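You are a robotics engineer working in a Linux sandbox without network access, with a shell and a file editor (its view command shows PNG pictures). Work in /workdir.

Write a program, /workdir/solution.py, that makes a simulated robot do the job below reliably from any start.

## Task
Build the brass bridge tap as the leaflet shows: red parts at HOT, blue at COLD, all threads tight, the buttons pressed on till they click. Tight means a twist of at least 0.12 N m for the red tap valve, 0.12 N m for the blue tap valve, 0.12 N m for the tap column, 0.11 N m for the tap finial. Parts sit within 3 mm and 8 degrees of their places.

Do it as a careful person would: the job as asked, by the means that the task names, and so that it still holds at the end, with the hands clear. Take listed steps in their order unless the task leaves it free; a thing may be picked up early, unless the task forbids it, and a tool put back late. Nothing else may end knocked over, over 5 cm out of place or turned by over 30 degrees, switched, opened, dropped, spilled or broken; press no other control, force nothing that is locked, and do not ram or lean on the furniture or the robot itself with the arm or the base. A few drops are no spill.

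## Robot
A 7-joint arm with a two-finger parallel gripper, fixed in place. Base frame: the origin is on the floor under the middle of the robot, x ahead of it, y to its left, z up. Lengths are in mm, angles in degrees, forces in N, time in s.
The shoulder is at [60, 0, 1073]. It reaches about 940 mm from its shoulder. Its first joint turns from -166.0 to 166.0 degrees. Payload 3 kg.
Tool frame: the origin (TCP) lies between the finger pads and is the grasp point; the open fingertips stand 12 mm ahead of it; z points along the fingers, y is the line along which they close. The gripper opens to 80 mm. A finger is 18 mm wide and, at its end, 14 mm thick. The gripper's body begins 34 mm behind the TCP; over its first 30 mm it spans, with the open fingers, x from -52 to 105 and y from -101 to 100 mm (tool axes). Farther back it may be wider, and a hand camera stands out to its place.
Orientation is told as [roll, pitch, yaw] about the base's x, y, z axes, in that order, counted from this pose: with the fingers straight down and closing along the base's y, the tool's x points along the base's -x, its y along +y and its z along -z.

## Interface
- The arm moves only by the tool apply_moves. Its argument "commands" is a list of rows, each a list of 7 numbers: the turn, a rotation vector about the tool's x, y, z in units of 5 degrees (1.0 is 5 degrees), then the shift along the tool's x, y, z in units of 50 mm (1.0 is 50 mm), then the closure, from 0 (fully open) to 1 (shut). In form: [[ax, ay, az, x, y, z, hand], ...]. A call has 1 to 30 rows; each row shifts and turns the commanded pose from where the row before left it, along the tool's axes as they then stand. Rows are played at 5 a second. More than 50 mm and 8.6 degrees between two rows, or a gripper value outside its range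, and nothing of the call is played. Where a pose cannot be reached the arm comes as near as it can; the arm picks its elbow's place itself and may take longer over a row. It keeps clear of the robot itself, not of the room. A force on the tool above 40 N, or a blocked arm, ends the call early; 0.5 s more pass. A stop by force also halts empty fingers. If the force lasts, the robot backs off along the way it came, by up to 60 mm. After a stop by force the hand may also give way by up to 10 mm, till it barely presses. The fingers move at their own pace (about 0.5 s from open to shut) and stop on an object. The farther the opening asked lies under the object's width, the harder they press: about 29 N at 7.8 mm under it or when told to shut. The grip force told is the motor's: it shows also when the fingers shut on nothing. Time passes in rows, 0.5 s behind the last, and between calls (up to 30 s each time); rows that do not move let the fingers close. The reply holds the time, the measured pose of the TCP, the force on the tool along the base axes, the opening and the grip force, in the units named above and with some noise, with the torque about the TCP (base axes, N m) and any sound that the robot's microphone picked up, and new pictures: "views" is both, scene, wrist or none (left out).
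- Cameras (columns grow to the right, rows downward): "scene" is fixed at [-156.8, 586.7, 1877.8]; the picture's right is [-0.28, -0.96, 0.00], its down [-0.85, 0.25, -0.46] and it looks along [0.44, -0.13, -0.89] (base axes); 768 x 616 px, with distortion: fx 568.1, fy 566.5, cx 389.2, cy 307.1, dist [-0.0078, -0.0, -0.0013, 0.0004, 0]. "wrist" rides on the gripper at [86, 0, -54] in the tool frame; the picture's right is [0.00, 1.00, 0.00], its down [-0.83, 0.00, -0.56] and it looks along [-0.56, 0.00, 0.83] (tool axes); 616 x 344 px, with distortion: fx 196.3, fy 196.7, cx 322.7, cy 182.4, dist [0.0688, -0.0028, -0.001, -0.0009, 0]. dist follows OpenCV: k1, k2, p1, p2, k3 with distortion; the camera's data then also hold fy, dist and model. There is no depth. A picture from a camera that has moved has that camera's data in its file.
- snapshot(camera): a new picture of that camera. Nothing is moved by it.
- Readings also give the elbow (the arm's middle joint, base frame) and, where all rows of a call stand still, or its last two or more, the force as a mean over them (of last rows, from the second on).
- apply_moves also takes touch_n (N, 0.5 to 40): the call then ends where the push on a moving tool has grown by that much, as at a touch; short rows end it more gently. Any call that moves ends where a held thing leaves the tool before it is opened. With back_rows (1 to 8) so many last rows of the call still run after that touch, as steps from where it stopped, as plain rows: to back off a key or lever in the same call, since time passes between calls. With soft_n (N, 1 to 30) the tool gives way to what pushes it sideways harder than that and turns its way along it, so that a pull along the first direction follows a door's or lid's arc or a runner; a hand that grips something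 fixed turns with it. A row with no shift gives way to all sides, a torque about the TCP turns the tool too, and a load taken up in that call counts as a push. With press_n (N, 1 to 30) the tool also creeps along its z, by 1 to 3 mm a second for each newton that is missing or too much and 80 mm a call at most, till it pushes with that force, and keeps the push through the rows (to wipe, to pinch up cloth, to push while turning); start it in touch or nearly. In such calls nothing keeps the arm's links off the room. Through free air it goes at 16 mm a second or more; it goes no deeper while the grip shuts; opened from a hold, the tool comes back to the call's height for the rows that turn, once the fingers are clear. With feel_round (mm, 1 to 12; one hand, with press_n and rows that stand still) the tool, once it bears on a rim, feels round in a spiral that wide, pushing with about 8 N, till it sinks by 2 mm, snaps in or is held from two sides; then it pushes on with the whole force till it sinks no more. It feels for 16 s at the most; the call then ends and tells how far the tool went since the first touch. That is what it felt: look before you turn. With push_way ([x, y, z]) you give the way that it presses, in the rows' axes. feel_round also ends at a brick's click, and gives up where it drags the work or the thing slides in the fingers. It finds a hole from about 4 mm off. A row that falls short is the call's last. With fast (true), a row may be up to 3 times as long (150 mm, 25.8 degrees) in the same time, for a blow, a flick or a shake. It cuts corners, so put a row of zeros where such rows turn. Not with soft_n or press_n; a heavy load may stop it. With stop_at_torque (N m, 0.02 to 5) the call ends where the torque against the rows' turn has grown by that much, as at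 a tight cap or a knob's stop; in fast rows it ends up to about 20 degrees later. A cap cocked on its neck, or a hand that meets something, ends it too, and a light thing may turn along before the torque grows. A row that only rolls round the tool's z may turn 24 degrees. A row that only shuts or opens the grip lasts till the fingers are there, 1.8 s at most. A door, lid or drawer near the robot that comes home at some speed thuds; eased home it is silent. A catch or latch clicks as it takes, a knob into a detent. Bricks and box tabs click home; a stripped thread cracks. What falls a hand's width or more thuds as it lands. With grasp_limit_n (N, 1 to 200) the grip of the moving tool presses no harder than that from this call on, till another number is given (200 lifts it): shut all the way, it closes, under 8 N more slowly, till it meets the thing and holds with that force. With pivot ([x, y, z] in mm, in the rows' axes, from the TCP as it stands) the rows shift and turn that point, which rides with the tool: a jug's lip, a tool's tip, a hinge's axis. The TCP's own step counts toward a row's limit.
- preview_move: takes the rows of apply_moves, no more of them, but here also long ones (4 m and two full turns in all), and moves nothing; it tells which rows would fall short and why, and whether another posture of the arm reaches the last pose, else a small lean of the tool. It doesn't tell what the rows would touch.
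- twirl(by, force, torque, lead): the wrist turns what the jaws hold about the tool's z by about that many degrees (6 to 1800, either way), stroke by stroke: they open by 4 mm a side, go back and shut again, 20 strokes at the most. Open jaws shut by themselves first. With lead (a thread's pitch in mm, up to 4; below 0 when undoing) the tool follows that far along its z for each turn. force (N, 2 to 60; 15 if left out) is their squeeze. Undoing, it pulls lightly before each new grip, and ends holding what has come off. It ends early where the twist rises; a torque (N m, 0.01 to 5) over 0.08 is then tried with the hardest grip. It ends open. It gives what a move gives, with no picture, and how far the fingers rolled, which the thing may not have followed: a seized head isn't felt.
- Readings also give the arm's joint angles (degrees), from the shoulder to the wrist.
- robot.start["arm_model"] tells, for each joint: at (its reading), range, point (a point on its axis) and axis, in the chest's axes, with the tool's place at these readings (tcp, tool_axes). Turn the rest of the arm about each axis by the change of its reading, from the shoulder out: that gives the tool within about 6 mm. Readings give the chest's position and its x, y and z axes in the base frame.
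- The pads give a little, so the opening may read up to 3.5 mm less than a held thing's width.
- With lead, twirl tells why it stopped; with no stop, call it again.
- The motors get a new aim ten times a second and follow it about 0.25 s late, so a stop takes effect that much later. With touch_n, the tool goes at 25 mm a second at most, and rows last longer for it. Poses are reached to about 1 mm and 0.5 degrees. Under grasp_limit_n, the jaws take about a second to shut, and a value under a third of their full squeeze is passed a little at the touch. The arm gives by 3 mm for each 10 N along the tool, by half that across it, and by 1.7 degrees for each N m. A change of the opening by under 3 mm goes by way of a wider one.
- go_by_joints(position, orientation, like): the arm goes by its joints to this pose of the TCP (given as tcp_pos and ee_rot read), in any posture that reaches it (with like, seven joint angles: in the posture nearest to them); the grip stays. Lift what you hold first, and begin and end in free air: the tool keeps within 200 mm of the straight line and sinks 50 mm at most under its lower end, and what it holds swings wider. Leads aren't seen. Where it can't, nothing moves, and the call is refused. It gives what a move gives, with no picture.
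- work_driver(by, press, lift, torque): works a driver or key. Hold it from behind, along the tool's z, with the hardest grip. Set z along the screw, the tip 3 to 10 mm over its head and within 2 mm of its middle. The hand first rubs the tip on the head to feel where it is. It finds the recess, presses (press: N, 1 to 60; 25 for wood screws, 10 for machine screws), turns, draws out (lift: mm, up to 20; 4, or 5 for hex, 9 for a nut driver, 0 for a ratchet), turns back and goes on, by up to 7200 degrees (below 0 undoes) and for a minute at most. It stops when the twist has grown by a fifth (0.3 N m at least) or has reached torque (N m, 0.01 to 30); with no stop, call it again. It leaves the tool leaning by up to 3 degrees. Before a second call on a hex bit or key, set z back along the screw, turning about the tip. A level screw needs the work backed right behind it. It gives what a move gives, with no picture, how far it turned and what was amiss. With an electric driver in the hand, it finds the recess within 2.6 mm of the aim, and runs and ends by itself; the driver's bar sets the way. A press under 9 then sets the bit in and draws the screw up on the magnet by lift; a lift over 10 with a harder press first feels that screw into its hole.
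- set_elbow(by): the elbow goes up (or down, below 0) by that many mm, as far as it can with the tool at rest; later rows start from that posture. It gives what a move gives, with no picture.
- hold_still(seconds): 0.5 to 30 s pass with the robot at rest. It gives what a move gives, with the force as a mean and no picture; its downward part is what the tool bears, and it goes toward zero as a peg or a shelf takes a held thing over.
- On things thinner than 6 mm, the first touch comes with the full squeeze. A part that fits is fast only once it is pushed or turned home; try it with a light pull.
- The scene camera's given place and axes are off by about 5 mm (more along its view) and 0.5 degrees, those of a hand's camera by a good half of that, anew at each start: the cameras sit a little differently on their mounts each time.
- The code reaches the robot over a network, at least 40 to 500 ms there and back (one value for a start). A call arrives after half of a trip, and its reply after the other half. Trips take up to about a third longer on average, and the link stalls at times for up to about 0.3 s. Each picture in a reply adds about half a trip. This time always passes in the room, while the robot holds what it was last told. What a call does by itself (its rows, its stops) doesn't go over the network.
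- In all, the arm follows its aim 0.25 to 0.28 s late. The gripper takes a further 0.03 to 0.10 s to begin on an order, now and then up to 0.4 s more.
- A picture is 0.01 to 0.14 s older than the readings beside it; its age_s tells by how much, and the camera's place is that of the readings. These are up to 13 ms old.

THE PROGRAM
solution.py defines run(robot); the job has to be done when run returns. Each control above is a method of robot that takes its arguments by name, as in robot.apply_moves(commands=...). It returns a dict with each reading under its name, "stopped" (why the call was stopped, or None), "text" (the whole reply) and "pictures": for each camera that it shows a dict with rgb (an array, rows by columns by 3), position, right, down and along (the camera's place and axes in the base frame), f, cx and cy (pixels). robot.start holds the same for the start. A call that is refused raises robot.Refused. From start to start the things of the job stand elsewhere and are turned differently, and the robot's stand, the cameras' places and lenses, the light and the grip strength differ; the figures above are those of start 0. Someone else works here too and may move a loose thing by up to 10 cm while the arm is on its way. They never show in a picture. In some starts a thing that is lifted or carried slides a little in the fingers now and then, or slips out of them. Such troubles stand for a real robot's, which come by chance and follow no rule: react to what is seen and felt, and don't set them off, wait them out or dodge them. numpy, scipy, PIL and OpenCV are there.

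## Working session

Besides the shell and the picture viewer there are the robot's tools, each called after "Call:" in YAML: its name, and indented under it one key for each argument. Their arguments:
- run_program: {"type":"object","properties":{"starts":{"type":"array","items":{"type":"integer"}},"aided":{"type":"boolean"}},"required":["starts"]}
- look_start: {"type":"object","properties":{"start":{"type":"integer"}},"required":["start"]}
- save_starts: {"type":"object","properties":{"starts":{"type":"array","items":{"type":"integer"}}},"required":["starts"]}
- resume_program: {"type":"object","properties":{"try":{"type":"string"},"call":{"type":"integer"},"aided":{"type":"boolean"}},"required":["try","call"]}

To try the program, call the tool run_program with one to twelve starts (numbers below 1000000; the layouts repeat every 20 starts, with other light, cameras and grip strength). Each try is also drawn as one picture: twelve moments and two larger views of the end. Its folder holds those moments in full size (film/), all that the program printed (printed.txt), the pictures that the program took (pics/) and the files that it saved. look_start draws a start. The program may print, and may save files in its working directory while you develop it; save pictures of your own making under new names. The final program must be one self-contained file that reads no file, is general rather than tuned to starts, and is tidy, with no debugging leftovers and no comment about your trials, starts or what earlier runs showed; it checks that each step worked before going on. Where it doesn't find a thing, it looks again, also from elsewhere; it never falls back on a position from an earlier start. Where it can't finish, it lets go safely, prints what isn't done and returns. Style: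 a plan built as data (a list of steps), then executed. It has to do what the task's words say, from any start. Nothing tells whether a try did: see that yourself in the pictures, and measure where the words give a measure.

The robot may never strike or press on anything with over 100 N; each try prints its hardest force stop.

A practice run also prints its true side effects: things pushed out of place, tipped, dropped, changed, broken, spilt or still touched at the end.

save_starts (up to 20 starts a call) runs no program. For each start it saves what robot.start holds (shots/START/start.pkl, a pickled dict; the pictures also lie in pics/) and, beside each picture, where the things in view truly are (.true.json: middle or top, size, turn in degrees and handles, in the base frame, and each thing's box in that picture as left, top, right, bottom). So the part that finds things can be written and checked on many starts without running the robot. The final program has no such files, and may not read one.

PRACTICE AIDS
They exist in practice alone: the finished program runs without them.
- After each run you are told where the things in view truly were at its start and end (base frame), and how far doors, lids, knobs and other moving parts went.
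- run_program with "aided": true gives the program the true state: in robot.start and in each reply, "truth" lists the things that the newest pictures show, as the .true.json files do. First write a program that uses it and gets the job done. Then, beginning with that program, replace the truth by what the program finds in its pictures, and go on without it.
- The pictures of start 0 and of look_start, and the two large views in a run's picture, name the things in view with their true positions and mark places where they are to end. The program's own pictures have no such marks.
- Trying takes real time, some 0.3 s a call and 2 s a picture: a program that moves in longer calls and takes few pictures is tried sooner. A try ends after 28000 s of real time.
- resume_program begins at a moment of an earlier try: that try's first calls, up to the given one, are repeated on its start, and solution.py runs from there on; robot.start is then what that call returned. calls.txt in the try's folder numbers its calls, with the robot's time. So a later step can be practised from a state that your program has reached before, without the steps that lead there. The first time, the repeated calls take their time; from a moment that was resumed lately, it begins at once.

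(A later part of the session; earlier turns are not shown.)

```bash
cd /workdir; cat src/h_plan.py
```

```text
# ---------------------------------------------------------------- keeping clear

FINGERTIP = 12.3


def box_points(xs, ys, zs, spacing):
    """Points on the faces of a box that is given by its range along each axis."""
    ticks = [np.linspace(low, high, int(np.ceil((high - low) / spacing)) + 1) for low, high in (xs, ys, zs)]
    points = np.array(list(itertools.product(*ticks)))
    return points[np.any((points == points.min(0)) | (points == points.max(0)), axis=1)]


def finger_points(inner, outer):
    """The room that the fingers take while their gap changes between two widths."""
    points = box_points((0, 4), (0, 6), (0, 8), 1) * (4.75, 1 / 6, -5.8) + (-9.5, 0, FINGERTIP)
    thickness = np.clip(10 - 0.55 * points[:, 2], 14.5, 28)
    points[:, 1] = inner / 2 + points[:, 1] * ((outer - inner) / 2 + thickness)
    return np.vstack([points, points * (1, -1, 1)])


HAND_POINTS = np.vstack([box_points((-31, 31), (-101, 101), (-108, -34), 13),
                         box_points((-53, -31), (-26, 26), (-104, -42), 13),
                         box_points((31, 70), (-18, 18), (-110, -72), 13),
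                         box_points((70, 105), (-18, 18), (-95, -48), 13),
                         box_points((-50, 50), (-50, 50), (-240, -108), 25)])
HAND_REACH = 108.0


def hand_points(inner, outer):
    return np.vstack([HAND_POINTS, finger_points(inner, outer)])


class Relief:
    """The heights of things as seen from above, each widened by a margin on demand."""

    def __init__(self, things, floor, middle):
        self.grid = Grid(middle, 720, 1.5)
        self.heights = np.full((self.grid.count, self.grid.count), floor, np.float32)
        for thing in things:
            points = thing.surface.astype(np.float32)
            np.maximum.at(self.heights, self.grid.index(points), points[:, 2])
        self.widened = {}

    def widen(self, margin):
        if margin not in self.widened:
            size = 2 * round(margin / self.grid.cell) + 1
            brush = cv2.getStructuringElement(cv2.MORPH_ELLIPSE if 3 < size < 20 else cv2.MORPH_RECT, (size, size))
            self.widened[margin] = cv2.dilate(self.heights, brush)
        return self.widened[margin]

    def under(self, points, margin):
        return self.widen(margin)[self.grid.index(points)]

    def room(self, points, height=None):
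        """Level distances from points to the nearest thing over a height, or else to any step."""
        closed = self.widen(3)
        plain = self.widen(4.5) - closed < 2 if height is None else closed <= height
        distances = cv2.distanceTransform(plain.astype(np.uint8), cv2.DIST_L2, 5)
        return distances[self.grid.index(points)] * self.grid.cell + 3

    def gaps(self, point_sets, margin):
        """For each set of points, its least height over the relief."""
        return (point_sets[..., 2] - self.under(point_sets, margin)).min(1)

    def clearance(self, poses, points, margin):
        """For each pose, the least height over the relief of some points that ride with it."""
        points = points.astype(np.float32)
        gaps = [np.zeros(0)]
        for first in range(0, len(poses), 200):
            batch = poses[first:first + 200]
            placed = (points @ np.array([pose.R.T for pose in batch], np.float32)
                      + np.array([pose.p for pose in batch], np.float32)[:, None])
            gaps.append(self.gaps(placed, margin))
        return np.concatenate(gaps)


# ---------------------------------------------------------------- planning

NOT_UPRIGHT = 30.0


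@dataclass
class Grasp:
    """The tool's pose in a part's frame, the grip held, and the opening to come down with.

    A grasp that cannot lift its part has a slide: how far to draw it along the table.
    """
    tool: Pose
    grip: Grip
    opening: float
    cost: float = 0.0
    slide: np.ndarray = None


def cheapest_first(options, costs):
    return [options[i] for i in np.argsort(costs, kind="stable")]


def with_lift(pose):
    return [pose, pose.moved(50 * UP)]


def grip_axes(grip, pitches):
    """Tool axes in the part's frame for closing on a grip; at pitch 0 they point down its axis."""
    frame = swing(UP, grip.end - grip.start)
    leaning = [tool_axes(-90, pitch) for pitch in pitches]
    return [spun @ R for spun in (frame @ rot_z(angle) for angle in grip.flats or range(0, 360, 15)) for R in leaning]


def fitting_tools(thing, either_way=False):
    """Tool poses in a part's frame by which it can be fitted.

    One way round, the camera sees the hub of a standing spout. A spout that lies flat is gripped aslant.
    """
    kind, grip, flank = thing.kind, thing.kind.grips[0], spout_flank(thing.pose)
    if kind is not SPOUT:
        return [Pose(kind.held_at, R) for R in grip_axes(grip, [0])]
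    if angle_between(thing.pose.R[2], flank) > 1:
        return [Pose(kind.held_at, tool_axes(yaw)) for yaw in (0, 180)[:1 + either_way]]
    side, along = np.round(flank), unit(grip.end - grip.start)
    across = np.column_stack([-along, np.cross(side, along), -side])
    return [Pose(grip.middle + 5 * side, across @ turn(vec(0, 1, 0), 32))]


def pinches(thing):
    """Grips across a part as it lies, in all level directions; it may turn as the pads close.

    None closes into a cover's mouth, where a fingertip would jam.
    """
    middle, upright, hollow = thing.kind.anchor * UP, swing(UP, thing.pose.R[2]), thing.kind is COVER
    for angle in range(0, 180, 6):
        frame = Pose(middle, upright @ rot_z(angle))
        points = frame.to_local(thing.shape.points)
        x, y, z = points[np.abs(points[:, 1]) < 9.5].T
        left, right, width = x < x.min() + 1.5, x > x.max() - 1.5, np.ptp(x)
        top = vec(x.min() + width / 2, 0, min(z[left].max(), z[right].max()))
        if width < OPEN_WIDE - 14 and not (hollow and abs(frame.R[2, 0]) > 0.35):
            yield Grip(*frame.to_world([top - 8 * UP, top]), width, flats=(angle, angle + 180),
                       slack=4.5 if hollow else width - 6, cost=20 + abs(y[left].mean() - y[right].mean()))


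def fits_in_hand(points, width, opening):
    """Whether a part, given in the tool's frame, stays off the palm and lets the pads close."""
    x, y, z = points.T
    on_palm = (z < -31.5) & (x > -56) & (x < 34) | (z < -45)
    in_the_way = (np.abs(x) < 8) & (z < FINGERTIP) & (np.abs(y) > width / 2 + 2) & (np.abs(y) < opening / 2 + 30)
    return not (on_palm | in_the_way).any()


def ways_down(kind, held, width, margin):
    """The ways to set down a part that has this pose in the tool's frame, the best first.

    Each has a cost, the tool's direction that then points down, and the TCP's height over the table,
    which the fingers keep off by the margin.
    """
    top = held.R @ kind.rest[2]
    if kind.flips and top[2] > 0:
        top = -top
    angles = np.radians(np.arange(-80, 81, 4))
    downs = np.vstack([-top, np.stack([np.sin(angles), 0 * angles, np.cos(angles)], axis=1)])
    corners = vec((31, 101, -34), (-53, 26, -42), (105, 18, -48), (-31, 101, -34), (-50, 50, -108))
    tips = vec((9.5, width / 2 + 21, FINGERTIP), (-9.5, width / 2 + 21, FINGERTIP))
    sideways = np.column_stack([downs[:, 0], np.abs(downs[:, 1]), downs[:, 2]])
    hand = np.maximum((sideways @ corners.T).max(1) + 4.5, (sideways @ tips.T).max(1)) + margin
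    part = (downs @ held.to_world(kind.shape.hull).T).max(1)
    drop, tilt = np.maximum(hand - part, 0), angle_between(-downs, top)
    upright = tilt < kind.steady
    fall = part - downs @ held.to_world(kind.shape.centre)
    costs = (np.where(upright, 12 * (tilt / kind.steady) ** 2, NOT_UPRIGHT + (fall if kind.topples else tilt) / 3)
             + np.where(drop < np.where(upright, kind.steady / 6 + 1, 6), 1.5 * drop, 500)
             + (angle_between(downs, UP) / 35) ** 2)
    return cheapest_first(list(zip(costs, downs, np.maximum(hand, part))), costs)


class Planner:
    """Finds tool poses that the arm can reach and that keep it clear of what is on the table."""

    def __init__(self, kinematics, world):
        self.kinematics, self.world = kinematics, world
        self.failed = []
        self.used_spots = defaultdict(list)

    def relief(self, without=(), extra=()):
        things = [thing for thing in self.world.things if thing not in without] + list(extra)
        return Relief(things, self.world.floor, self.world.body.pose.p)

    def reachable(self, poses, relief, spare=5):
        """Which poses the arm reaches with degrees to spare and its forearm clear, save those that keep failing."""
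        travel, joints = self.kinematics.solve(poses)
        failures = [sum(np.linalg.norm(pose.p - other.p) < 50 and pose.angle_to(other) < 25 for other in self.failed)
                    for pose in poses]
        return (travel > spare) & (relief.gaps(self.kinematics.forearm(joints), 20) > 10) & np.less(failures, 2)

    def first_reachable(self, options, poses_of, relief):
        """The first of some options all of whose poses are reachable, or None."""
        for first in range(0, len(options), 40):
            batch = options[first:first + 40]
            fine = self.reachable([pose for option in batch for pose in poses_of(option)], relief)
            fine = fine.reshape(len(batch), -1).all(1)
            if fine.any():
                return batch[fine.argmax()]
        return None

    def efforts(self, start, goals):
        """About how many seconds it takes to get from a pose to each of some others."""
        leans, twists = self.kinematics.leans_and_twists([start, *goals])
        angles = np.hypot(twists - twists[0], np.degrees(np.linalg.norm(leans - leans[0], axis=1)))
        return np.maximum(angles[1:] / 35, [np.linalg.norm(goal.p - start.p) / 200 for goal in goals])

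    def route(self, start, goal, openings, held=None):
        """Poses from straight over the start to straight over the goal that pass above everything."""
        length, angle = self.kinematics.span(start, goal)
        rows = max(length / 42, angle / 7)
        shares = np.linspace(0, 1, int(3 * rows) + 2)
        poses = self.kinematics.between(start, goal, shares)
        for pose in poses[1:-1]:
            pose.p += level(self.kinematics.bearing(pose.p)) * max(0, 310 - self.kinematics.distance(pose.p))
        points = np.vstack([hand_points(*openings)] + ([held.surface[::7]] if held else []))
        relief, forearm = self.relief(), self.kinematics.forearm(self.kinematics.solve(poses)[1])
        lift = np.maximum(16 - relief.clearance(poses, points, 13), 10 - relief.gaps(forearm, 20))
        apart = np.maximum(np.abs(shares[:, None] - shares) * rows - 0.6, 0)
        lift = np.maximum((lift - 35 * apart).max(1), 0)
        return [pose.moved(height * UP) for pose, height in zip(poses, lift)]

    def vantage(self, place, distance, near, unlike=()):
        """A handy pose from which the hand camera sees a place, and from another side than before."""
        relief = self.relief()
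        axes = [near.R] + [self.kinematics.facing(place, twist, outward)
                           for twist in range(-90, 200, 30) for outward in (0, 20, 40)]
        rays = unit(vec((-0.45, 0, 1), (-0.45, 0.55, 1), (-0.45, -0.55, 1), (-0.27, 0, 1), (-0.8, 0, 1)))
        poses, costs = [], []
        for R, ray, stretch in itertools.product(axes, rays, (1, 1.3, 1.7)):
            sight = R @ ray
            if sight[2] < -0.6:
                line = place - sight * np.arange(35, stretch * distance, 8)[:, None]
                hidden = np.any(line[:, 2] < relief.under(line, 7))
                alike = sum(max(0, 42 - angle_between(sight, place - pose.to_world(CAMERA_PLACE))) for pose in unlike)
                poses.append(Pose(place - sight * stretch * distance - R @ CAMERA_PLACE, R))
                costs.append(8 * hidden + alike / 4 + 12 * (stretch - 1))
        poses = cheapest_first(poses, costs + self.efforts(near, poses))
        return self.first_reachable(self.in_free_air(poses, relief), lambda pose: [pose], relief)

    def in_free_air(self, poses, relief):
        return list(itertools.compress(poses, relief.clearance(poses, hand_points(OPEN_WIDE, OPEN_WIDE), 13) > 18))

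    def clear_grasps(self, thing, grip, tools, relief, most_lift):
        """Grasps from tool poses in a part's frame, each raised till it touches nothing else."""
        up = thing.pose.R[2]
        tools = [tool for tool in tools if up @ tool.axis < -0.35 and abs(up @ tool.R[:, 1]) < 0.6]
        poses = [thing.pose @ tool for tool in tools]
        palm = relief.clearance(poses, HAND_POINTS, 7) - 4
        grasps = []
        for play, margin, cost in ((14, 4.5, 0), (9, 3, 3), (5, 1.5, 10)):
            opening = max(grip.width, grip.clear_width) + play
            fingers = relief.clearance(poses, finger_points(grip.width + 2 * margin, opening), margin) - 1.5
            lifts = np.maximum(-np.minimum(palm, fingers), 0)
            for i in np.flatnonzero(lifts < most_lift):
                tool = tools[i].moved(lifts[i] * up)
                covered = grip.covered(tool)
                if covered > 3 and fits_in_hand(tool.to_local(thing.shape.points[::5]), grip.width, opening):
                    grasps.append(Grasp(tool, grip, opening, cost + grip.cost + 1.5 * max(8 - covered, 0)))
        return grasps

    def best_grasp(self, thing, grasps, near, relief):
        efforts = self.efforts(near, [thing.pose @ grasp.tool for grasp in grasps])
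        grasps = cheapest_first(grasps, efforts + [grasp.cost for grasp in grasps])
        return self.first_reachable(grasps, lambda grasp: with_lift(thing.pose @ grasp.tool), relief)

    def fitting_grasp(self, thing, near, relief, either_way=True, places=()):
        """A grasp by which a part can be fitted; places are poses that it must then be able to take."""
        grasps = self.clear_grasps(thing, thing.kind.grips[0], fitting_tools(thing, either_way), relief, 2.0)
        if places:
            grasps = [grasp for grasp in grasps
                      if self.reachable([place @ grasp.tool for place in places], relief).all()]
        return self.best_grasp(thing, grasps, near, relief)

    def shifting_grasp(self, thing, near, relief, anyhow=False):
        """A grasp by which a part can be set down elsewhere, as nearly upright as may be."""
        best = None
        for aside in (0, 3.5, 7):
            grasps = [best] if best else []
            for grip in pinches(thing) if anyhow else thing.kind.grips:
                tools = [Pose(grip.middle - R @ vec(x, 0, depth), R)
                         for R in grip_axes(grip, range(-180, 180, 8)) for x in {-aside, aside} for depth in (1, 6)]
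                for grasp in self.clear_grasps(thing, grip, tools, relief, 16):
                    pose = thing.pose @ grasp.tool
                    grasp.cost += (ways_down(thing.kind, grasp.tool.inverse(), grip.width, 3)[0][0] + aside / 3
                                   + (angle_between(pose.axis, -UP) / 35) ** 2 + 25 * pose.R[2, 1] ** 2)
                    grasps += [grasp] * int(grasp.cost < 400)
            best = self.best_grasp(thing, grasps, near, relief)
            if best and best.cost < 10:
                break
        return best

    def sliding_grasp(self, spout, near, relief):
        """A grasp on the spout's hub, with the shortest clear way to where the spout can be lifted."""
        grasps = []
        for grip, lean in [(SPOUT_HUB, 10)] + [(pinch, 50) for pinch in pinches(spout)]:
            tools = [Pose(grip.middle - R[:, 2], R) for R in grip_axes(grip, range(-lean, lean + 1, 10))]
            grasps += self.clear_grasps(spout, grip, tools, relief, 16)
        grasps.sort(key=lambda grasp: grasp.cost)
        known_table, ways = cKDTree(self.world.bare_spots), []
        for direction in range(0, 360, 4):
            line = [spout.pose.moved(length * level(direction)) for length in range(0, 330, 12)]
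            clear = np.cumprod(relief.clearance(line, SPOUT.shape.points[::11], 4.5) > -3).sum()
            ways += [line[:count] for count in range(3, clear + 1)]
        for way in sorted(ways, key=len):
            ends = [Thing(SPOUT, pose) for pose in way[-2:]]
            if known_table.query(ends[1].centre)[0] < 70 and all(self.fitting_grasp(end, near, relief) for end in ends):
                for grasp in grasps:
                    tools = [pose @ grasp.tool for pose in way]
                    hand = hand_points(grasp.grip.width, grasp.opening)
                    if relief.clearance(tools, hand, 4.5).min() > 1 and self.reachable(tools, relief).all():
                        return replace(grasp, slide=way[-1].p - spout.pose.p)
        return None

    def moving_grasp(self, thing, near, relief):
        """The best grasp of any sort by which to get a part away from where it is."""
        return (self.fitting_grasp(thing, near, relief) or self.shifting_grasp(thing, near, relief)
                or (self.sliding_grasp(thing, near, relief) if thing.kind is SPOUT
                    else self.shifting_grasp(thing, near, relief, anyhow=True)))

    def free_spots(self, kind, near, relief, shunned):
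        """Bare places on the table within easy reach, the handiest first, with a cost for each."""
        spots, floor = self.world.bare_spots, self.world.floor
        distances = self.kinematics.distance(spots)
        room = relief.room(spots) * (np.abs(relief.under(spots, 3) - spots[:, 2]) < 1.5)
        costs = (np.linalg.norm(spots - near.p, axis=1) / 100 + np.maximum(np.abs(distances - 550) - 110, 0) / 8
                 + np.maximum(kind.shape.radius + 35 - room, 0) / 3
                 + np.maximum(HAND_REACH + 25 - relief.room(spots, floor + 50), 0) / 8)
        for other in self.world.loose if kind.topples else []:
            costs += np.maximum(HAND_REACH + 25 - np.linalg.norm(spots - other.centre, axis=1), 0) / 15
        for other in shunned:
            costs += np.maximum(HAND_REACH + 60 - np.linalg.norm(spots - other.centre, axis=1), 0) / 4
        for spot in self.used_spots[kind]:
            costs += 12 * (np.linalg.norm((spots - spot)[:, :2], axis=1) < 40)
        order = [i for i in np.argsort(costs) if room[i] > min(kind.shape.radius, 30) + 12][:60]
        return spots[order], costs[order]

    def next_tool(self, held, tool, upright):
        """The pose in which the hand will take up again what it sets down, counted from the tool's."""
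        thing, kind = Thing(held.kind, tool @ held.pose), held.kind
        floor = thing.surface[:, 2].min()
        if upright or kind is SPOUT:
            thing = thing.rested(kind.rest[2] if upright else spout_flank(thing.pose), floor)
            return tool.inverse() @ min((thing.pose @ grasp for grasp in fitting_tools(thing)), key=tool.angle_to)
        grasp = kind.topples and self.shifting_grasp(thing, tool, Relief([], floor, thing.centre))
        return tool.inverse() @ thing.pose @ grasp.tool if grasp else Pose()

    def putting_pose(self, held, width, near, reserved, shunned=()):
        """Where the tool sets the held part down on a free spot, away from things yet to come."""
        relief = self.relief(extra=reserved)
        spots, spot_costs = self.free_spots(held.kind, near, relief, shunned)
        for cost, down, height in ways_down(held.kind, held.pose, width, 1)[:12:2]:
            axes = turns(np.outer(range(0, 360, 20), UP)) @ swing(DOWNWARD @ down, -UP) @ DOWNWARD
            poses = [Pose(spot - (R @ held.centre) * (1, 1, 0) + height * UP, R) for spot in spots for R in axes]
            costs = np.repeat(spot_costs, len(axes)) + self.efforts(near, poses)
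            under = relief.under(np.array([pose.to_world(held.surface[::9]) for pose in poses]), 7)
            fine = ((np.abs(under - np.repeat(spots[:, 2:], len(axes), axis=0)).max(1) < 1.5)
                    & (relief.clearance(poses, HAND_POINTS, 7) > 4)
                    & (relief.clearance(poses, finger_points(width, width + 12), 4.5) > 0.5))
            again = self.next_tool(held, poses[costs.argmin()], cost < NOT_UPRIGHT)
            tools = [pose @ again for pose in poses]
            reachable = self.reachable([end for tool in tools for end in with_lift(tool)], relief, spare=15)
            costs += 40 * ((relief.clearance(tools, HAND_POINTS, 10) < 3.5) | ~reachable.reshape(-1, 2).all(1))
            poses = cheapest_first(list(itertools.compress(poses, fine)), costs[fine])
            pose = self.first_reachable(poses, with_lift, relief)
            if pose:
                self.used_spots[held.kind].append(pose.to_world(held.centre))
                return pose
        return None
```

```bash
cd /workdir; cat src/i_hand.py; cat tmp/n5.py
```

```text
# ---------------------------------------------------------------- looking, picking and putting down

TABLE_REACH = 650.0
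SWEEP_HEIGHT = 360.0
FREE_AIR = 340.0
# Arcs to look from: radius, the wrist's twist, its outward tip, and bearings from the tap's.
SWEEP = [(470, 0, -18, (-50, -25, 0, 25, 50)), (660, 175, 25, (-39, -13, 13, 39))]
WIDER_SWEEP = [(600, 175, 30, (-52, -26, 0, 26, 52)), (430, 0, -35, (-62, -37, -12, 12, 37, 62))]


class Hand:
    """Looks, picks up and puts down, keeping the world up to date as it does."""

    def __init__(self, arm, world):
        self.arm, self.world = arm, world
        self.planner = Planner(arm.kinematics, world)
        self.held = None
        self.held_width = 0.0
        self.lost_at = None
        self.checked = []

    def carried(self):
        """The held part, where it is in the room."""
        return Thing(self.held.kind, self.arm.pose @ self.held.pose)

    def go_over(self, goal, rest=0, width=None):
        """Goes to a pose over everything in the way, feeling its way down; tells whether it was in reach.

        The fingers go to a new width only once they are up.
        """
        arm = self.arm
        width = arm.width if width is None else width
        route = self.planner.route(arm.pose, goal, sorted((arm.opening, width)), self.held)
        rises, sinks = route[0].p[2] > arm.pose.p[2] + 10, route[-1].p[2] > goal.p[2] + 12
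        arrived = not rises or arm.go(route[0], pace=25)
        if arrived:
            arm.width = width
            arrived = (arm.go(*route[1:-1], route[-1] if sinks else goal, rest=0 if sinks else rest)
                       and (not sinks or arm.go(goal, pace=10, rest=rest, touch_n=6)))
        self.check()
        if not arrived:
            self.planner.failed.append(goal)
        self.check(not arm.stopped)
        return arrived

    def unwind(self):
        """Goes up into free air, and there takes up the elbow-up posture anew."""
        arm, kinematics = self.arm, self.arm.kinematics
        middle = vec(*kinematics.shoulder[:2], self.world.floor + FREE_AIR)
        near, central = (middle + 460 * level(kinematics.bearing(pose.p)) for pose in (arm.pose, self.world.body.pose))
        self.go_over(Pose(near, arm.pose.R))
        if arm.pose.p[2] < middle[2] - 25:
            arm.swing_up(middle[2])
            self.check(not arm.stopped)
            self.go_over(Pose(near, arm.pose.R))
        if arm.pose.p[2] > middle[2] - 25:
            arm.go_by_joints(Pose(central, kinematics.facing(central, 45)))
            self.check(not arm.stopped)

    def travel(self, goal, rest=0, width=None, within=0.0):
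        """Goes to a pose, or to within some mm of it; if the arm falls short, again from a fresh posture."""
        for retry in (False, True):
            if retry:
                self.unwind()
            if self.go_over(goal, rest, width) or np.linalg.norm(self.arm.pose.p - goal.p) < within:
                return
        self.check(False)

    @property
    def slipped(self):
        return self.held and ("left the tool" in self.arm.stopped or self.arm.opening < self.held_width - 6)

    def check(self, arrived=True):
        if self.slipped:
            name, self.held, self.lost_at = self.held.kind.name, None, self.arm.pose.p
            raise Setback(f"the {name} slipped out of the fingers")
        if not arrived:
            raise Setback(f"a move ended early: {self.arm.stopped or 'out of reach'}")

    def look_from(self, pose, within=15.0):
        if pose is None:
            raise Setback("there is no pose to look from")
        if self.arm.roll > 45 and not self.held:
            self.unwind()
        self.travel(pose, rest=1, width=None if self.held else OPEN_WIDE, within=within)
        view = self.arm.look()
        if self.held:
            view.explain(self.carried(), 4)
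        return view

    def look_round(self, place, distance, near=None, before=()):
        """Two views of a place from sides that no view before had, the second one handy for a pose."""
        tools = [view.tool for view in before]
        first = self.planner.vantage(place, distance, near or self.arm.pose, tools)
        second = first and self.planner.vantage(place, distance, first, [*tools, first])
        if near and second:
            first, second = second, first
        return [self.look_from(first), self.look_from(second)]

    def sweep(self, arcs=SWEEP):
        """Pictures from high over the table, along arcs round the robot's stand."""
        kinematics, views = self.arm.kinematics, []
        middle = vec(*kinematics.shoulder[:2], self.world.floor + SWEEP_HEIGHT)
        for radius, twist, outward, bearings in arcs:
            eyes = [middle + radius * level(kinematics.bearing(self.world.body.pose.p) + b) for b in bearings]
            axes = [kinematics.facing(eye, twist, outward) for eye in eyes]
            poses = [Pose(eye - R @ CAMERA_PLACE, R) for eye, R in zip(eyes, axes)]
            to_first, to_last = self.planner.efforts(self.arm.pose, [poses[0], poses[-1]])
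            views += [self.look_from(pose, within=np.inf) for pose in poses[::1 if to_first < to_last else -1]]
        return views

    def find_tap(self):
        """Finds the tap again after it has been moved."""
        world = self.world
        for distance in (260, 340):
            views = self.look_round(world.body.pose.at(60), distance)
            if world.track_tap(views):
                return
            before = world.body.pose
            world.move_tap(face_labels(spot_body(views, Grid(before.p, 280, 4.0), world.floor)[1], views))
            if world.track_tap(views):
                return
            world.move_tap(before)
        raise Setback("the tap body is not to be seen")

    def review(self, views, place, reach):
        """Brings the parts round a place up to date, after making sure of the tap."""
        agreement, area = self.world.tap_agreement(views)
        if area > 2000 and agreement < 0.3:
            self.find_tap()
        self.world.find_parts(views, place, reach)

    def inspect(self, thing, near=None):
        """Takes a close look at a loose part, and another if it is unclear; gives the part, or None if it is gone."""
        views = []
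        for _ in range(3):
            place = thing.centre
            views += self.look_round(place, 135 + 1.3 * thing.shape.radius, near, views)
            self.review(views, place, 50 + thing.shape.radius)
            alike = [other for other in self.world.loose if other.kind is thing.kind and other.near(place, 130)]
            if not alike:
                return self.look_about(place)
            thing = min(alike, key=lambda other: np.linalg.norm(other.centre - place))
            if np.linalg.norm(thing.centre - place) > 30:
                views = []
            elif thing.clarity > 0.26 or len(views) > 2:
                break
        return thing

    def check_oddities(self, views, place, reach):
        """While some part is missing, looks closely at what stands out in some views, new places first."""
        places = self.world.oddities(views, place, reach) if self.world.missing() else []
        for spot in sorted(places, key=lambda spot: sum(within(25, spot, self.checked)))[:5]:
            self.checked.append(spot)
            if self.world.missing():
                with suppress(Setback):
                    self.review(self.look_round(spot, 155), spot, 50)

    def scour(self, views, place, reach):
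        self.review(views, place, reach)
        self.check_oddities(views, place, reach)

    def look_about(self, place):
        """Looks over the table round a place where a part was lost."""
        place, self.lost_at = vec(*place[:2], self.world.floor + 10), None
        self.scour(self.look_round(place, 270), place, 170)

    def search(self, kind):
        """The loose parts of a kind, after a search all over the table if none is known."""
        for arcs in [SWEEP, WIDER_SWEEP] * 2 + [None]:
            found = [thing for thing in self.world.loose if thing.kind is kind]
            if found:
                return found
            if arcs:
                self.scour(self.sweep(arcs), self.world.body.pose.p, TABLE_REACH)
        raise Impasse(f"no {kind.name} is to be seen")

    def measure_held(self, view):
        """Corrects the held part's pose by a picture: it may have slid down, and a long one swung.

        The pads fix its place across them, so what the fit finds there is the camera's error.
        """
        part, hinge = self.carried(), view.tool.R[:, 1]
        down = unit(hinge * hinge[2] - UP)
        ways = np.array([np.r_[hinge, 0, 0, 0], np.r_[down, 0, 0, 0],
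                         np.r_[np.radians(np.cross(hinge, part.centre - view.tool.at(4))), hinge],
                         np.r_[np.cross(hinge, down), 0, 0, 0]])
        ways = ways[:2 + (part.shape.radius > 28) + (part.kind is SPOUT)]
        ranges = [(-0.6, 0, 0.6), range(-5, 10), np.linspace(-12, 12, 21), range(-3, 4)]
        steps = np.array(list(itertools.product(*ranges[:len(ways)])))
        motions, centre = steps @ ways, part.centre
        poses = [part.pose.turned(R, centre).moved(shift) for R, shift in zip(turns(motions[:, 3:]), motions[:, :3])]
        scores = edge_shares(part, view, poses) - 0.004 * np.abs(steps).sum(1)
        options = [(pose, ways.T) for pose in [part.pose, *cheapest_first(poses, -scores)[:5]]]
        things, merits = Witnesses([view], centre).rate(part.kind, options, by_colour=part.kind is not SPOUT)
        merits[0] += 0.04
        best = things[merits.argmax()]
        self.held.pose = view.tool.inverse() @ best.pose.moved(hinge * dot(hinge, centre - best.centre))

    def close_on(self, thing, grasp):
        """Comes down on a part and grips it, shutting fully only once its width has felt right."""
        arm, grip, pose = self.arm, grasp.grip, thing.pose @ grasp.tool
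        way_in = unit(pose.axis - UP)
        self.travel(pose.moved(-way_in * 30), width=grasp.opening)
        if arm.roll > 15 and angle_between(pose.axis, -UP) > 15:
            arm.raise_elbow()
        if arm.go(pose.moved(-way_in * 8), pace=8, touch_n=4) and arm.go(pose, pace=4, touch_n=4):
            arm.settle(pose, within=0.8, tries=1)
        arrived = np.linalg.norm(arm.pose.p - pose.p) < 3
        planned = grasp.tool.inverse()
        held = planned.moved(((arm.pose.inverse() @ thing.pose).p - planned.p) * (1, 0, 1))
        for width in (grip.width - grip.slack - 3, 0):
            if arrived:
                arm.grip(width)
            if not (arrived and -grip.slack < arm.opening - grip.width < 3.5):
                trouble = f"closed to {arm.opening:.0f} mm on" if arrived else "met something on the way to"
                self.planner.failed.append(pose)
                self.lost_at = thing.centre
                arm.grip(grasp.opening)
                raise Setback(f"the fingers {trouble} the {thing.kind.name}")
        self.held, self.held_width = Thing(thing.kind, held), arm.opening

    def pick(self, thing, grasp):
        self.close_on(thing, grasp)
        self.world.loose.remove(thing)
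        self.check(self.arm.go(self.arm.pose.moved(45 * UP), pace=12))

    def slide(self, thing, grasp):
        """Draws a part along the table, going on if it catches for a moment."""
        arm = self.arm
        self.close_on(thing, grasp)
        goal = arm.pose.moved(grasp.slide)
        for _ in range(3):
            if arm.go(goal, pace=5, touch_n=8) or self.slipped:
                break
        thing.pose = self.carried().pose
        self.let_go()

    def let_go(self, play=11.0):
        """Opens the fingers and draws them off."""
        arm = self.arm
        self.held = None
        arm.grip(min(arm.opening + play, OPEN_WIDE))
        arm.go(arm.pose.moved(unit(UP - arm.pose.axis) * 28), pace=10)

    def put_down(self, reserved, shunned=()):
        """Sets the held part on a free spot, as nearly upright as it can be."""
        arm = self.arm
        self.measure_held(arm.look())
        pose = self.planner.putting_pose(self.held, self.held_width, arm.pose, reserved, shunned)
        if pose is None:
            raise Setback(f"there is no free spot for the {self.held.kind.name}")
        self.travel(pose.moved(18 * UP))
        arm.go(pose.moved(-1.5 * UP), pace=2.5, touch_n=2.5)
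        self.check()
        self.world.loose.append(self.carried())
        self.let_go()
import sys,collections; sys.path.insert(0,'/workdir/tmp')
from m2 import *
R={}
for t in ('c0','c1'): R.update(pickle.load(open(f'tmp/res_{t}.pkl','rb')))
def tight(W,k):
    H=FakeHand(W,k); t=W.loose[-1]; r=H.planner.relief(W.loose); w=r.widen
    r.widen=lambda m: w(m*0.4 if m<10 else m)
    return H.planner.moving_grasp(t,H.arm.pose,r)
def shifted(W,k):
    t=W.loose[-1]; p0=W.body.pose; x,y,z=p0.to_local(t.centre)
    if abs(x)<135 and abs(y)<55: return 'onplate'
    rel=Relief(W.scenery+[t],W.floor,p0.p); P=np.vstack([u.surface[::9] for u in W.tap]); away=heading(p0.to_world(vec(np.clip(x,-85,85),0,0))-t.centre)
    for da in (0,30,-30,60,-60,90,-90):
        d=level(away+da)
        if rel.gaps(P[None]+np.outer([12,24,36],d)[:,None],1.5).min()>-3:
            W.move_tap(p0.moved(36*d)); g=graspable(W,k); W.move_tap(p0)
            return bool(g)
    return 'stuck'
if __name__=='__main__':
  pick=[k for k,v in R.items() if not v[2] and k[0]%2==int(sys.argv[1])]
  tot=collections.Counter()
  for l in sorted({k[0] for k in pick}):
    for key,i,W,k in cases_of(l):
        if key not in pick: continue
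        a=bool(tight(W,k)); b=shifted(W,k); tot[a,b]+=1
        print(key,i,W.loose[-1].kind.name,R[key][4],R[key][5],a,b,flush=True)
  print(tot)
```

```bash
cd /workdir; cat src/g_arm.py; cat dev/drops.py; cat dev/laydown.py; cat dev/hooks.py; cat dev/build.py; cat dev/ed.py
```

```text
# ---------------------------------------------------------------- the arm

DOWNWARD = np.diag([-1.0, 1.0, -1.0])
OPEN_WIDE = 80.0
STRETCHED_ELBOW = 28.0
CAMERA_PLACE = vec(86, 0, -54)


def tool_axes(yaw, lean=0.0):
    """Fingers down, turned by yaw; a positive lean swings them away from the camera's side."""
    return rot_z(yaw) @ turn(vec(0, 1, 0), -lean) @ DOWNWARD


class Kinematics:
    """The arm's joints as robot.start describes them, for judging poses before going there."""

    def __init__(self, start):
        model = start["arm_model"]
        chest = Pose(start["chest position"], np.array(start["chest axes"]).T)
        self.rest = np.array(model["at"], float)
        self.limits = np.array(model["range"], float)
        self.points = chest.to_world(model["point"])
        self.axes = unit(np.array(model["axis"]) @ chest.R.T)
        self.tool = chest @ Pose(model["tcp"], np.array(model["tool_axes"]).T)
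        self.shoulder = self.points[0]

    def bearing(self, point):
        return heading(point - self.shoulder)

    def distance(self, point):
        return np.linalg.norm((point - self.shoulder)[..., :2], axis=-1)

    def facing(self, point, twist, outward=0.0, lean=0.0):
        """Tool axes over a point: twisted from the outward direction, and tipped to point outward."""
        bearing = self.bearing(point)
        return turn(np.cross(level(bearing), UP), outward) @ tool_axes(bearing + twist, lean)

    def leans_and_twists(self, poses):
        """Splits tool poses into leans (rotation vectors) and the wrist's twists from outward."""
        axes = np.array([pose.R for pose in poses])
        leans = unit(np.cross(-UP, axes[:, :, 2])) * np.radians(angle_between(axes[:, :, 2], -UP))[:, None]
        yaws = heading(-Rotation.from_rotvec(-leans).apply(axes[:, :, 0]))
        return leans, wrap(yaws - self.bearing(np.array([pose.p for pose in poses])) - 45) + 45

    def between(self, a, b, shares):
        """Poses on the straight way from a to b, with the wrist kept off its end stop."""
        (lean_a, lean_b), (twist_a, twist_b) = self.leans_and_twists([a, b])
        shares = np.asarray(shares, float)[:, None]
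        yaws = self.bearing(a.p) + twist_a + shares * (wrap(self.bearing(b.p) - self.bearing(a.p)) + twist_b - twist_a)
        axes = Rotation.from_rotvec(lean_a + (lean_b - lean_a) * shares).as_matrix() @ turns(yaws * UP) @ DOWNWARD
        return [Pose(p, R) for p, R in zip(a.p + (b.p - a.p) * shares, axes)]

    def span(self, a, b):
        """Length in mm and turn in degrees of the way from a to b."""
        poses = self.between(a, b, np.linspace(0, 1, 5))
        return np.linalg.norm(b.p - a.p), sum(p.angle_to(q) for p, q in zip(poses[:-1], poses[1:]))

    def forward(self, joints):
        R = np.tile(np.eye(3), (len(joints), 1, 1))
        shift = np.zeros((len(joints), 3))
        points, axes = [], []
        for point, axis, angles in zip(self.points, self.axes, (joints - self.rest).T):
            points.append(R @ point + shift)
            axes.append(R @ axis)
            R = R @ Rotation.from_rotvec(angles[:, None] * axis, degrees=True).as_matrix()
            shift = points[-1] - R @ point
        return R @ self.tool.p + shift, R @ self.tool.R, np.stack(points, 1), np.stack(axes, 1)

    def solve(self, poses):
        """With the elbow up: the tightest joint's spare travel in degrees, and the joints' angles."""
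        want_p, want_R = np.array([p.p for p in poses]), np.array([p.R for p in poses])
        joints = np.tile(vec(0, 15, 0, 95, 0, 70, 0), (len(poses), 1))
        joints[:, 0], joints[:, 6] = self.bearing(want_p), -self.leans_and_twists(poses)[1]
        moving = [0, 1, 3, 4, 5, 6]
        for _ in range(22):
            p, R, points, axes = self.forward(joints)
            twist = Rotation.from_matrix(want_R @ R.transpose(0, 2, 1)).as_rotvec()
            error = np.hstack([want_p - p, twist * 300])
            jacobian = np.dstack([np.cross(axes, p[:, None] - points), axes * 300])[:, moving]
            normal = jacobian @ jacobian.transpose(0, 2, 1) + 100 * np.eye(6)
            step = np.degrees(np.linalg.solve(normal, jacobian @ error[..., None]))[..., 0]
            joints[:, moving] += step / np.maximum(np.abs(step).max(1, keepdims=True) / 20, 1)
            joints[:, 3] = np.maximum(joints[:, 3], STRETCHED_ELBOW)
        spare = np.minimum(joints - self.limits[:, 0], self.limits[:, 1] - joints)
        spare[:, 3] = np.minimum(spare[:, 3], joints[:, 3] - STRETCHED_ELBOW)
        spare[:, 5] = np.minimum(spare[:, 5], joints[:, 5])
        return np.where(np.linalg.norm(error, axis=1) < 2, spare.min(1), -1.0), joints

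    def forearm(self, joints):
        """Points on the underside of the forearm, which bulges to one side at the wrist."""
        _, _, points, axes = self.forward(joints)
        elbow, wrist = points[:, 3], points[:, 5]
        bulge = np.linspace(wrist + 82 * axes[:, 5], wrist + 220 * unit(elbow - wrist), 6, axis=1)
        spine = np.hstack([np.linspace(elbow, wrist, 9, axis=1), bulge])
        return (spine[:, :, None] + 55 * spread_directions(40)[18:]).reshape(len(joints), -1, 3)


class Setback(Exception):
    """Something did not work out, and is worth another try."""


class Impasse(Exception):
    """The job cannot be taken any further."""


class Arm:
    """Moves the tool along poses, and keeps the newest readings and the sounds heard."""

    def __init__(self, robot):
        self.robot = robot
        self.kinematics = Kinematics(robot.start)
        self.camera = Camera()
        self.heard = set()
        self._take(robot.start)
        self.width = OPEN_WIDE

    def _take(self, reply):
        self.reply = reply
        turned = Rotation.from_euler("xyz", reply["ee_rot"], degrees=True).as_matrix()
        self.pose = Pose(reply["tcp_pos"], turned @ DOWNWARD)
        self.opening = reply["gripper_width"]
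        self.stopped = reply["stopped"] or ""
        for line in reply["text"].splitlines():
            if line.startswith("heard:"):
                self.heard.update(line.replace(",", " ").split()[1:])

    def call(self, name, **arguments):
        try:
            self._take(getattr(self.robot, name)(**arguments))
        except self.robot.Refused as refusal:
            raise Setback(f"{name} was refused: {refusal}") from refusal

    def play(self, poses, rest=0, **options):
        """Sends one row a pose and then resting rows; tells whether all of them were played."""
        closure = float(np.clip(1 - self.width / OPEN_WIDE, 0, 1))
        rows = []
        for before, after in zip([self.pose, *poses], poses):
            step = before.inverse() @ after
            spin = Rotation.from_matrix(step.R).as_rotvec(degrees=True)
            rows.append(np.round([*spin / 5, *step.p / 50, closure], 6).tolist())
        rows += [[0.0] * 6 + [closure]] * rest
        for first in range(0, len(rows), 30):
            self.call("apply_moves", commands=rows[first:first + 30], **options)
            if self.stopped or "out of reach" in self.reply["text"]:
                return False
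        return True

    def go(self, *waypoints, pace=42.0, rest=0, **options):
        """Goes through the waypoints at pace mm a row at most, easing out of and into rest."""
        path = [self.pose, *waypoints]
        legs = [self.kinematics.span(a, b) for a, b in zip(path[:-1], path[1:])]
        marks = np.cumsum([0] + [max(length / pace, angle / 7.0, 1e-6) for length, angle in legs])
        eased = marks[-1] > 1.5
        strides = np.ones(int(np.ceil(marks[-1] + eased)))
        strides[[0, -1]] = 0.5
        stations = np.interp(np.cumsum(strides) / strides.sum() * marks[-1], marks, np.arange(len(path)))
        legs = np.minimum(stations.astype(int), len(waypoints) - 1)
        poses = [self.kinematics.between(path[leg], path[leg + 1], [station - leg])[0]
                 for leg, station in zip(legs, stations)]
        return self.play(poses, rest, **options)

    @property
    def roll(self):
        """How far the upper arm has rolled from the elbow-up posture that the planning counts on."""
        return abs(self.reply["joint angles"][2])

    def raise_elbow(self):
        with suppress(Setback):
            self.call("set_elbow", by=200)

    def swing_up(self, height):
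        """Raises the tool to a height by the shoulder alone, for when other joints are at their ends."""
        shoulder = self.kinematics.shoulder
        reach = self.pose.p - shoulder
        slope = min((height - shoulder[2]) / np.linalg.norm(reach), 0.7)
        angle = angle_between(reach, UP) - np.degrees(np.arccos(slope))
        arc = [self.pose.turned(turn(np.cross(reach, UP), share * angle), shoulder) for share in (0.25, 0.5, 0.75, 1)]
        self.go(*arc, pace=10, touch_n=6)

    def go_by_joints(self, goal):
        angles = Rotation.from_matrix(goal.R @ DOWNWARD.T).as_euler("xyz", degrees=True)
        self.call("go_by_joints", position=goal.p.tolist(), orientation=angles.tolist(),
                  like=self.kinematics.solve([goal])[1][0].tolist())

    def settle(self, goal, within=0.55, tries=3):
        """Corrects what the joints' friction has left of a move."""
        for _ in range(tries):
            if np.linalg.norm((goal.p - self.pose.p) * (1, 1, 0.4)) < within and self.pose.angle_to(goal) < 0.5:
                return
            self.go(goal, pace=5, rest=1)

    def grip(self, width, **options):
        self.width = width
        self.play([], rest=2, **options)

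    def look(self):
        return View(self.robot.snapshot(camera="wrist")["pictures"]["wrist"], self.camera, self.pose, self.opening)

    def overview(self):
        return View(self.robot.snapshot(camera="scene")["pictures"]["scene"], Camera())
# practice: let some parts fall on their way to the post, by opening the fingers
from logrobot import which
_aim=Builder.aim
def _dropping(b,step):
    if 'rng' not in _S:
        _S['rng']=rng=np.random.default_rng(which(_S['r'])+SEED); w=np.array(WEIGHTS,float); _S['drops']=set(rng.choice(15,DROPS,replace=False,p=w/w.sum()).tolist())
    i=PLAN.index(step); rng=_S['rng']
    if i in _S['drops']:
        _S['drops'].remove(i); arm,hand=b.arm,b.hand
        hover=b.tool_for(step,step.entry+22,b.choose_spin(step)); route=b.planner.route(arm.pose,hover,(arm.opening,60),hand.held)
        n=int(np.clip(rng.uniform(0.15,0.8)*len(route),1,len(route)-3))
        arm.go(*route[:n+1]); hand.check(); _S['r'].say('DROP',step.kind.name,_fmt(b.world.body.pose.to_local(arm.pose.p)))
        arm.go(arm.pose.turned(turn(level(rng.uniform(0,360)),10),arm.pose.p).moved(12*UP))
        arm.width=hand.held_width+20; arm.go(*[p.moved(12*UP) for p in route[n+1:n+5]]); arm.grip(0); hand.check()
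    return _aim(b,step)
Builder.aim=_dropping
_close=Hand.close_on
def _close_on(s,thing,grasp):
    if grasp.grip.cost>=20: print('pinch',thing.kind.name)
    return _close(s,thing,grasp)
Hand.close_on=_close_on
# practice: lay parts on their sides, then have them fetched; nothing is built
from logrobot import which
_pinches=pinches; _moving=Planner.moving_grasp
def _some(thing):
    gs=list(_pinches(thing))
    if _S.get('force') is None: return gs
    return [g for g in gs if abs(wrap(g.flats[0]-_S['force'],180))<16] or gs
pinches=_some
def _forced(s,thing,near,relief):
    if _S.get('force') is not None and thing.kind is _S['kind']: return s.shifting_grasp(thing,near,relief,True)
    return _moving(s,thing,near,relief)
Planner.moving_grasp=_forced
_close=Hand.close_on
def _close_on(s,thing,grasp):
    pinch=grasp.grip.cost>=20
    if pinch: _S['force']=None
    T=thing.pose@grasp.tool
    tag=f"P{angle_between(T.R[:,1],thing.pose.axis):.0f}/w{grasp.grip.width:.0f}" if pinch else 'g'
    try: _close(s,thing,grasp); _S['log'].append(tag+(f'>{s.held_width:.0f}' if pinch else ''))
    except Setback: _S['log'].append(tag+'X'); raise
Hand.close_on=_close_on
def _lay(b,step,rng,by_plate):
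    hand,arm,pl,W=b.hand,b.arm,b.planner,b.world; kind=step.kind
    thing=hand.inspect(hand.search(kind)[0]); relief=pl.relief([thing]); grasps=[]
    for grip in kind.grips:
        tools=[Pose(grip.middle-R@vec(0,0,5),R) for R in grip_axes(grip,(-45,45) if kind is not SEAL else (-15,15))]
        grasps+=pl.clear_grasps(thing,grip,tools,relief,16)
    g=pl.best_grasp(thing,grasps,arm.pose,relief)
    if not g: raise Setback('no leaning grasp')
    hand.pick(thing,g); relief=pl.relief(); held=hand.held
    for _ in range(4000):
        if by_plate:
            q=vec(rng.uniform(-200,200),rng.uniform(-110,130),0)
            if not 10<outside(q[0],q[1],270,110)<(70 if q[1]>55 else 32): continue
            c=W.body.pose.to_world(q)
        else:
            c=pl.free_spots(kind,arm.pose,relief,())[0][rng.integers(20)]
        R=min((tool_axes(y,l) for y in [rng.uniform(0,360)] for l in (-45,45)),key=lambda R:abs((R@held.pose.axis)[2]))
        T=Pose(c-R@held.centre,R); P=T.to_world(held.surface); T=T.moved((W.support(c)-P[:,2].min())*UP)
        if relief.under(P,3).max()>W.support(c)+1: continue
        lift=max(0,1-relief.clearance([T],finger_points(hand.held_width,hand.held_width+12),3)[0],4-relief.clearance([T],HAND_POINTS,7)[0])
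        T=T.moved(lift*UP)
        if (8<lift<45 if by_plate else lift<12) and pl.reachable(with_lift(T),relief).all(): break
    else: hand.put_down([]); raise Setback('no place')
    hand.travel(T.moved(18*UP)); arm.go(T,pace=3,touch_n=2.5); hand.check(); W.loose.append(hand.carried()); laid=W.loose[-1]; hand.let_go(); return laid
def _practise(b):
    lay=which(_S['r']); rng=np.random.default_rng(lay+SEED); by_plate=BY_PLATE(lay)
    for i in ORDER:
        step=PLAN[i]; _S.update(step=i,log=[],force=None,kind=step.kind); _S['r'].say('========',i,str(step))
        try:
            if b.hand.held: b.hand.put_down([])
            laid=_lay(b,step,rng,by_plate)
        except (Setback,Impasse) as e: _print(step.kind.name,'not laid:',e); continue
        twins=[t.centre for t in b.world.loose if t.kind is step.kind and t is not laid]
        b.hand.search=lambda kind:[t for t in Hand.search(b.hand,kind) if not any(within(12,t.centre,twins))] or (_S['log'].append('LOST') or Hand.search(b.hand,kind))
        _S.update(log=[],force=None if by_plate else rng.uniform(0,180)); ok=False
        for _ in range(4):
            try:
                if b.hand.held: b.hand.put_down([])
                if b.hand.lost_at is not None: b.hand.look_about(b.hand.lost_at)
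                b.fetch(step); ok=True; break
            except (Setback,Impasse) as e: _S['r'].say('SETBACK',e); _S['log'].append('('+str(e)[4:28]+')')
        del b.hand.search
        _print(step.kind.name,'ok' if ok else 'FAILED',' '.join(_S['log'])); _S['r'].say('RESULT',step.kind.name,ok,_S['log'])
Builder.build=_practise
Builder.undone=lambda s:['(practice)']


# ================= practice hooks
import sys, time, pickle, json, traceback
sys.path.insert(0, '/workdir/dev')
from logrobot import Logged
_plain_run = run
NAMES = {'bridge tap body': BODY, 'valve seat': SEAT, 'valve cover': COVER, 'cross handle': HANDLE, 'spout seal': SEAL, 'swan spout': SPOUT,
         'red tap valve': RED_VALVE, 'blue tap valve': BLUE_VALVE, 'red tap button': RED_BUTTON, 'blue tap button': BLUE_BUTTON,
         'tap column': COLUMN, 'tap finial': FINIAL}
_S = {}
def _fmt(x): return np.array2string(np.round(np.asarray(x, float), 1), separator=',', suppress_small=True).replace(' ', '')
def _vs_truth(t):
    c = [u for u in (_S['r'].seen or []) if NAMES.get(u['name']) is t.kind]
    s = f"{t.kind.name} c={_fmt(t.centre)} tilt={t.pose.tilt:.0f} m={t.clarity:.2f}"
    if c:
        u = min(c, key=lambda u: np.linalg.norm(t.centre - u['centre'])); s += f" err={_fmt(t.centre - u['centre'])} truetilt={u['tilt']}"
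    return s
def _state():
    h = _S.get('hand')
    if not h: return None
    w = h.world; d = lambda ts: [(t.kind.name, t.pose.p, t.pose.R) for t in ts]
    return dict(n=_S['r'].n, tap=d(w.tap), scenery=d(w.scenery), loose=d(w.loose), held=d([h.held] if h.held else []), usual=w.usual_match,
                mount=(h.arm.camera.mount.p, h.arm.camera.mount.R), wood=h.arm.camera.wood, width=h.arm.width, held_width=h.held_width)
def _hook(owner, name, after=None, before=None):
    old = owner[name] if isinstance(owner, dict) else getattr(owner, name)
    def new(*a, **k):
        if before: _S['r'].say(f'> {name}', before(*a, **k))
        t0 = time.process_time(); out = old(*a, **k)
        if after: _S['r'].say(f'< {name}', after(out, *a, **k), f'cpu={time.process_time() - t0:.1f}')
        return out
    owner.__setitem__(name, new) if isinstance(owner, dict) else setattr(owner, name, new)
def _held(h): return f"held p={_fmt(h.held.pose.p)} tilt={_fmt(Rotation.from_matrix(swing(-UP, h.held.pose.axis)).as_rotvec(degrees=True))}"
_old_init = Hand.__init__
def _init(s, *a): _old_init(s, *a); _S['hand'] = s
Hand.__init__ = _init
_old_look = Arm.look
def _look(s):
    f = sys._getframe(1); names = []
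    while f and len(names) < 4:
        if f.f_code.co_name not in ('new', 'look_from', 'look_round', '<listcomp>'): names.append(f.f_code.co_name)
        f = f.f_back
    _S['r'].tag = dict(by=names, step=_S.get('step'), state=_state()); return _old_look(s)
Arm.look = _look
def _begin(s, step):
    _S['step'] = PLAN.index(step); return f"======== {_S['step']} {step} t={s.arm.reply['time']} cpu={time.process_time():.0f}"
_hook(Builder, 'carry_out', before=_begin)
_hook(globals(), 'locate_tap', lambda o, w, v: _vs_truth(w.body))
_hook(globals(), 'feel_height', lambda o, h: h.world.floor)
_hook(globals(), 'calibrate', lambda o, w, c, *a: f"{o:.2f} {_vs_truth(w.body)} mount={_fmt(c.mount.p)}")
def _surveyed(h, arm):
    pickle.dump(h.world.bare_spots, open('bare.pkl', 'wb'))
    return f"missing={[k.name for k in h.world.missing()]} spots={len(h.world.bare_spots)}"
_hook(globals(), 'survey', _surveyed)
_hook(Hand, 'inspect', lambda o, *a, **k: o and _vs_truth(o))
_old_review = Hand.review
def _review(s, views, place, reach):
    pickle.dump(dict(n=_S['r'].n, count=len(views), place=place, reach=reach, state=_state()), open('reviews.pkl', 'ab')); _old_review(s, views, place, reach)
Hand.review = _review
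_hook(Hand, 'sweep', before=lambda s, *a: '')
_hook(Hand, 'look_about', lambda o, s, p: [k.name for k in s.world.missing()], lambda s, p: _fmt(p))
_hook(World, 'oddities', lambda o, *a: _fmt(o))
_hook(Hand, 'find_tap', before=lambda s: '')
_hook(Hand, 'unwind', lambda o, s: s.arm.reply['joint angles'], lambda s: s.arm.reply['joint angles'])
_hook(Hand, 'pick', lambda o, s, t, g: f"{_held(s)} w={s.held_width}", lambda s, t, g: f"{t.kind.name} cost={g.cost:.1f} open={g.opening} lean={angle_between((t.pose @ g.tool).axis, -UP):.0f}")
_hook(Hand, 'slide', lambda o, s, t, g: _vs_truth(t), lambda s, t, g: _fmt(g.slide))
_hook(Hand, 'measure_held', lambda o, s, *a, **k: _held(s))
_hook(Hand, 'put_down', lambda o, s, *a: _vs_truth(s.world.loose[-1]), lambda s, *a: '')
_hook(World, 'track_tap', lambda o, s, *a, **k: f"{o} p={_fmt(s.body.pose.p)} yaw={s.body.pose.yaw:.2f}")
_hook(Builder, 'shift', before=lambda s, t, *a, **k: t.kind.name)
_plain_foot = Builder.foot_height
def _gauged(o, s, step, views):
    if o is None: return f'{step} None views={len(views)}'
    a, b = s.spins(step, o)
    return f'{step} dz={o.p[2] - s.world.floor - step.home:.1f} yaw={a - b:.1f} tilt={o.tilt:.0f} views={len(views)}'
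_hook(Builder, 'gauge', _gauged)
_hook(Builder, 'retake', before=lambda s, t: str(t))
_hook(Builder, 'lower', lambda o, s, *a, **k: f"{o} foot={_plain_foot(s):.1f}")
_print = print
def print(*a): _S['r'].say('PRINT', *a); _print(*a)
def run(robot):
    _S['r'] = r = Logged(robot)
    pickle.dump(robot.start, open('start.pkl', 'wb'))
    try:
        _plain_run(r)
    except Exception:
        r.say(traceback.format_exc()); _print(traceback.format_exc()[-600:])
    import resource
    r.say('end cpu', time.process_time(), 'MB', resource.getrusage(resource.RUSAGE_SELF).ru_maxrss // 1024)
import glob, sys
parts=[open(f).read().strip('\n') for f in sorted(glob.glob('/workdir/src/*.py'))]
s='\n\n\n'.join(parts)+'\n'
if len(sys.argv)>1:
    s+=open('/workdir/dev/hooks.py').read()
    for extra in sys.argv[2:]: s+='\n'+extra+'\n'
compile(s,'solution.py','exec'); open('/workdir/solution.py','w').write(s); print(len(s.split('\n')),'lines')
def sub(name,old,new,count=1):
    p=f'/workdir/src/{name}.py'; s=open(p).read()
    assert s.count(old)>=1,(name,old[:70]); assert count!=1 or s.count(old)==1,('many',name,old[:70])
    open(p,'w').write(s.replace(old,new))
def swap(name,start,end,new):
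    """replaces from the line containing start up to (not including) end"""
    p=f'/workdir/src/{name}.py'; s=open(p).read(); assert s.count(start)==1,(s.count(start),start)
    i=s.index(start); j=s.index(end,i+len(start)) if end else len(s)
    open(p,'w').write(s[:i]+new+s[j:])
```

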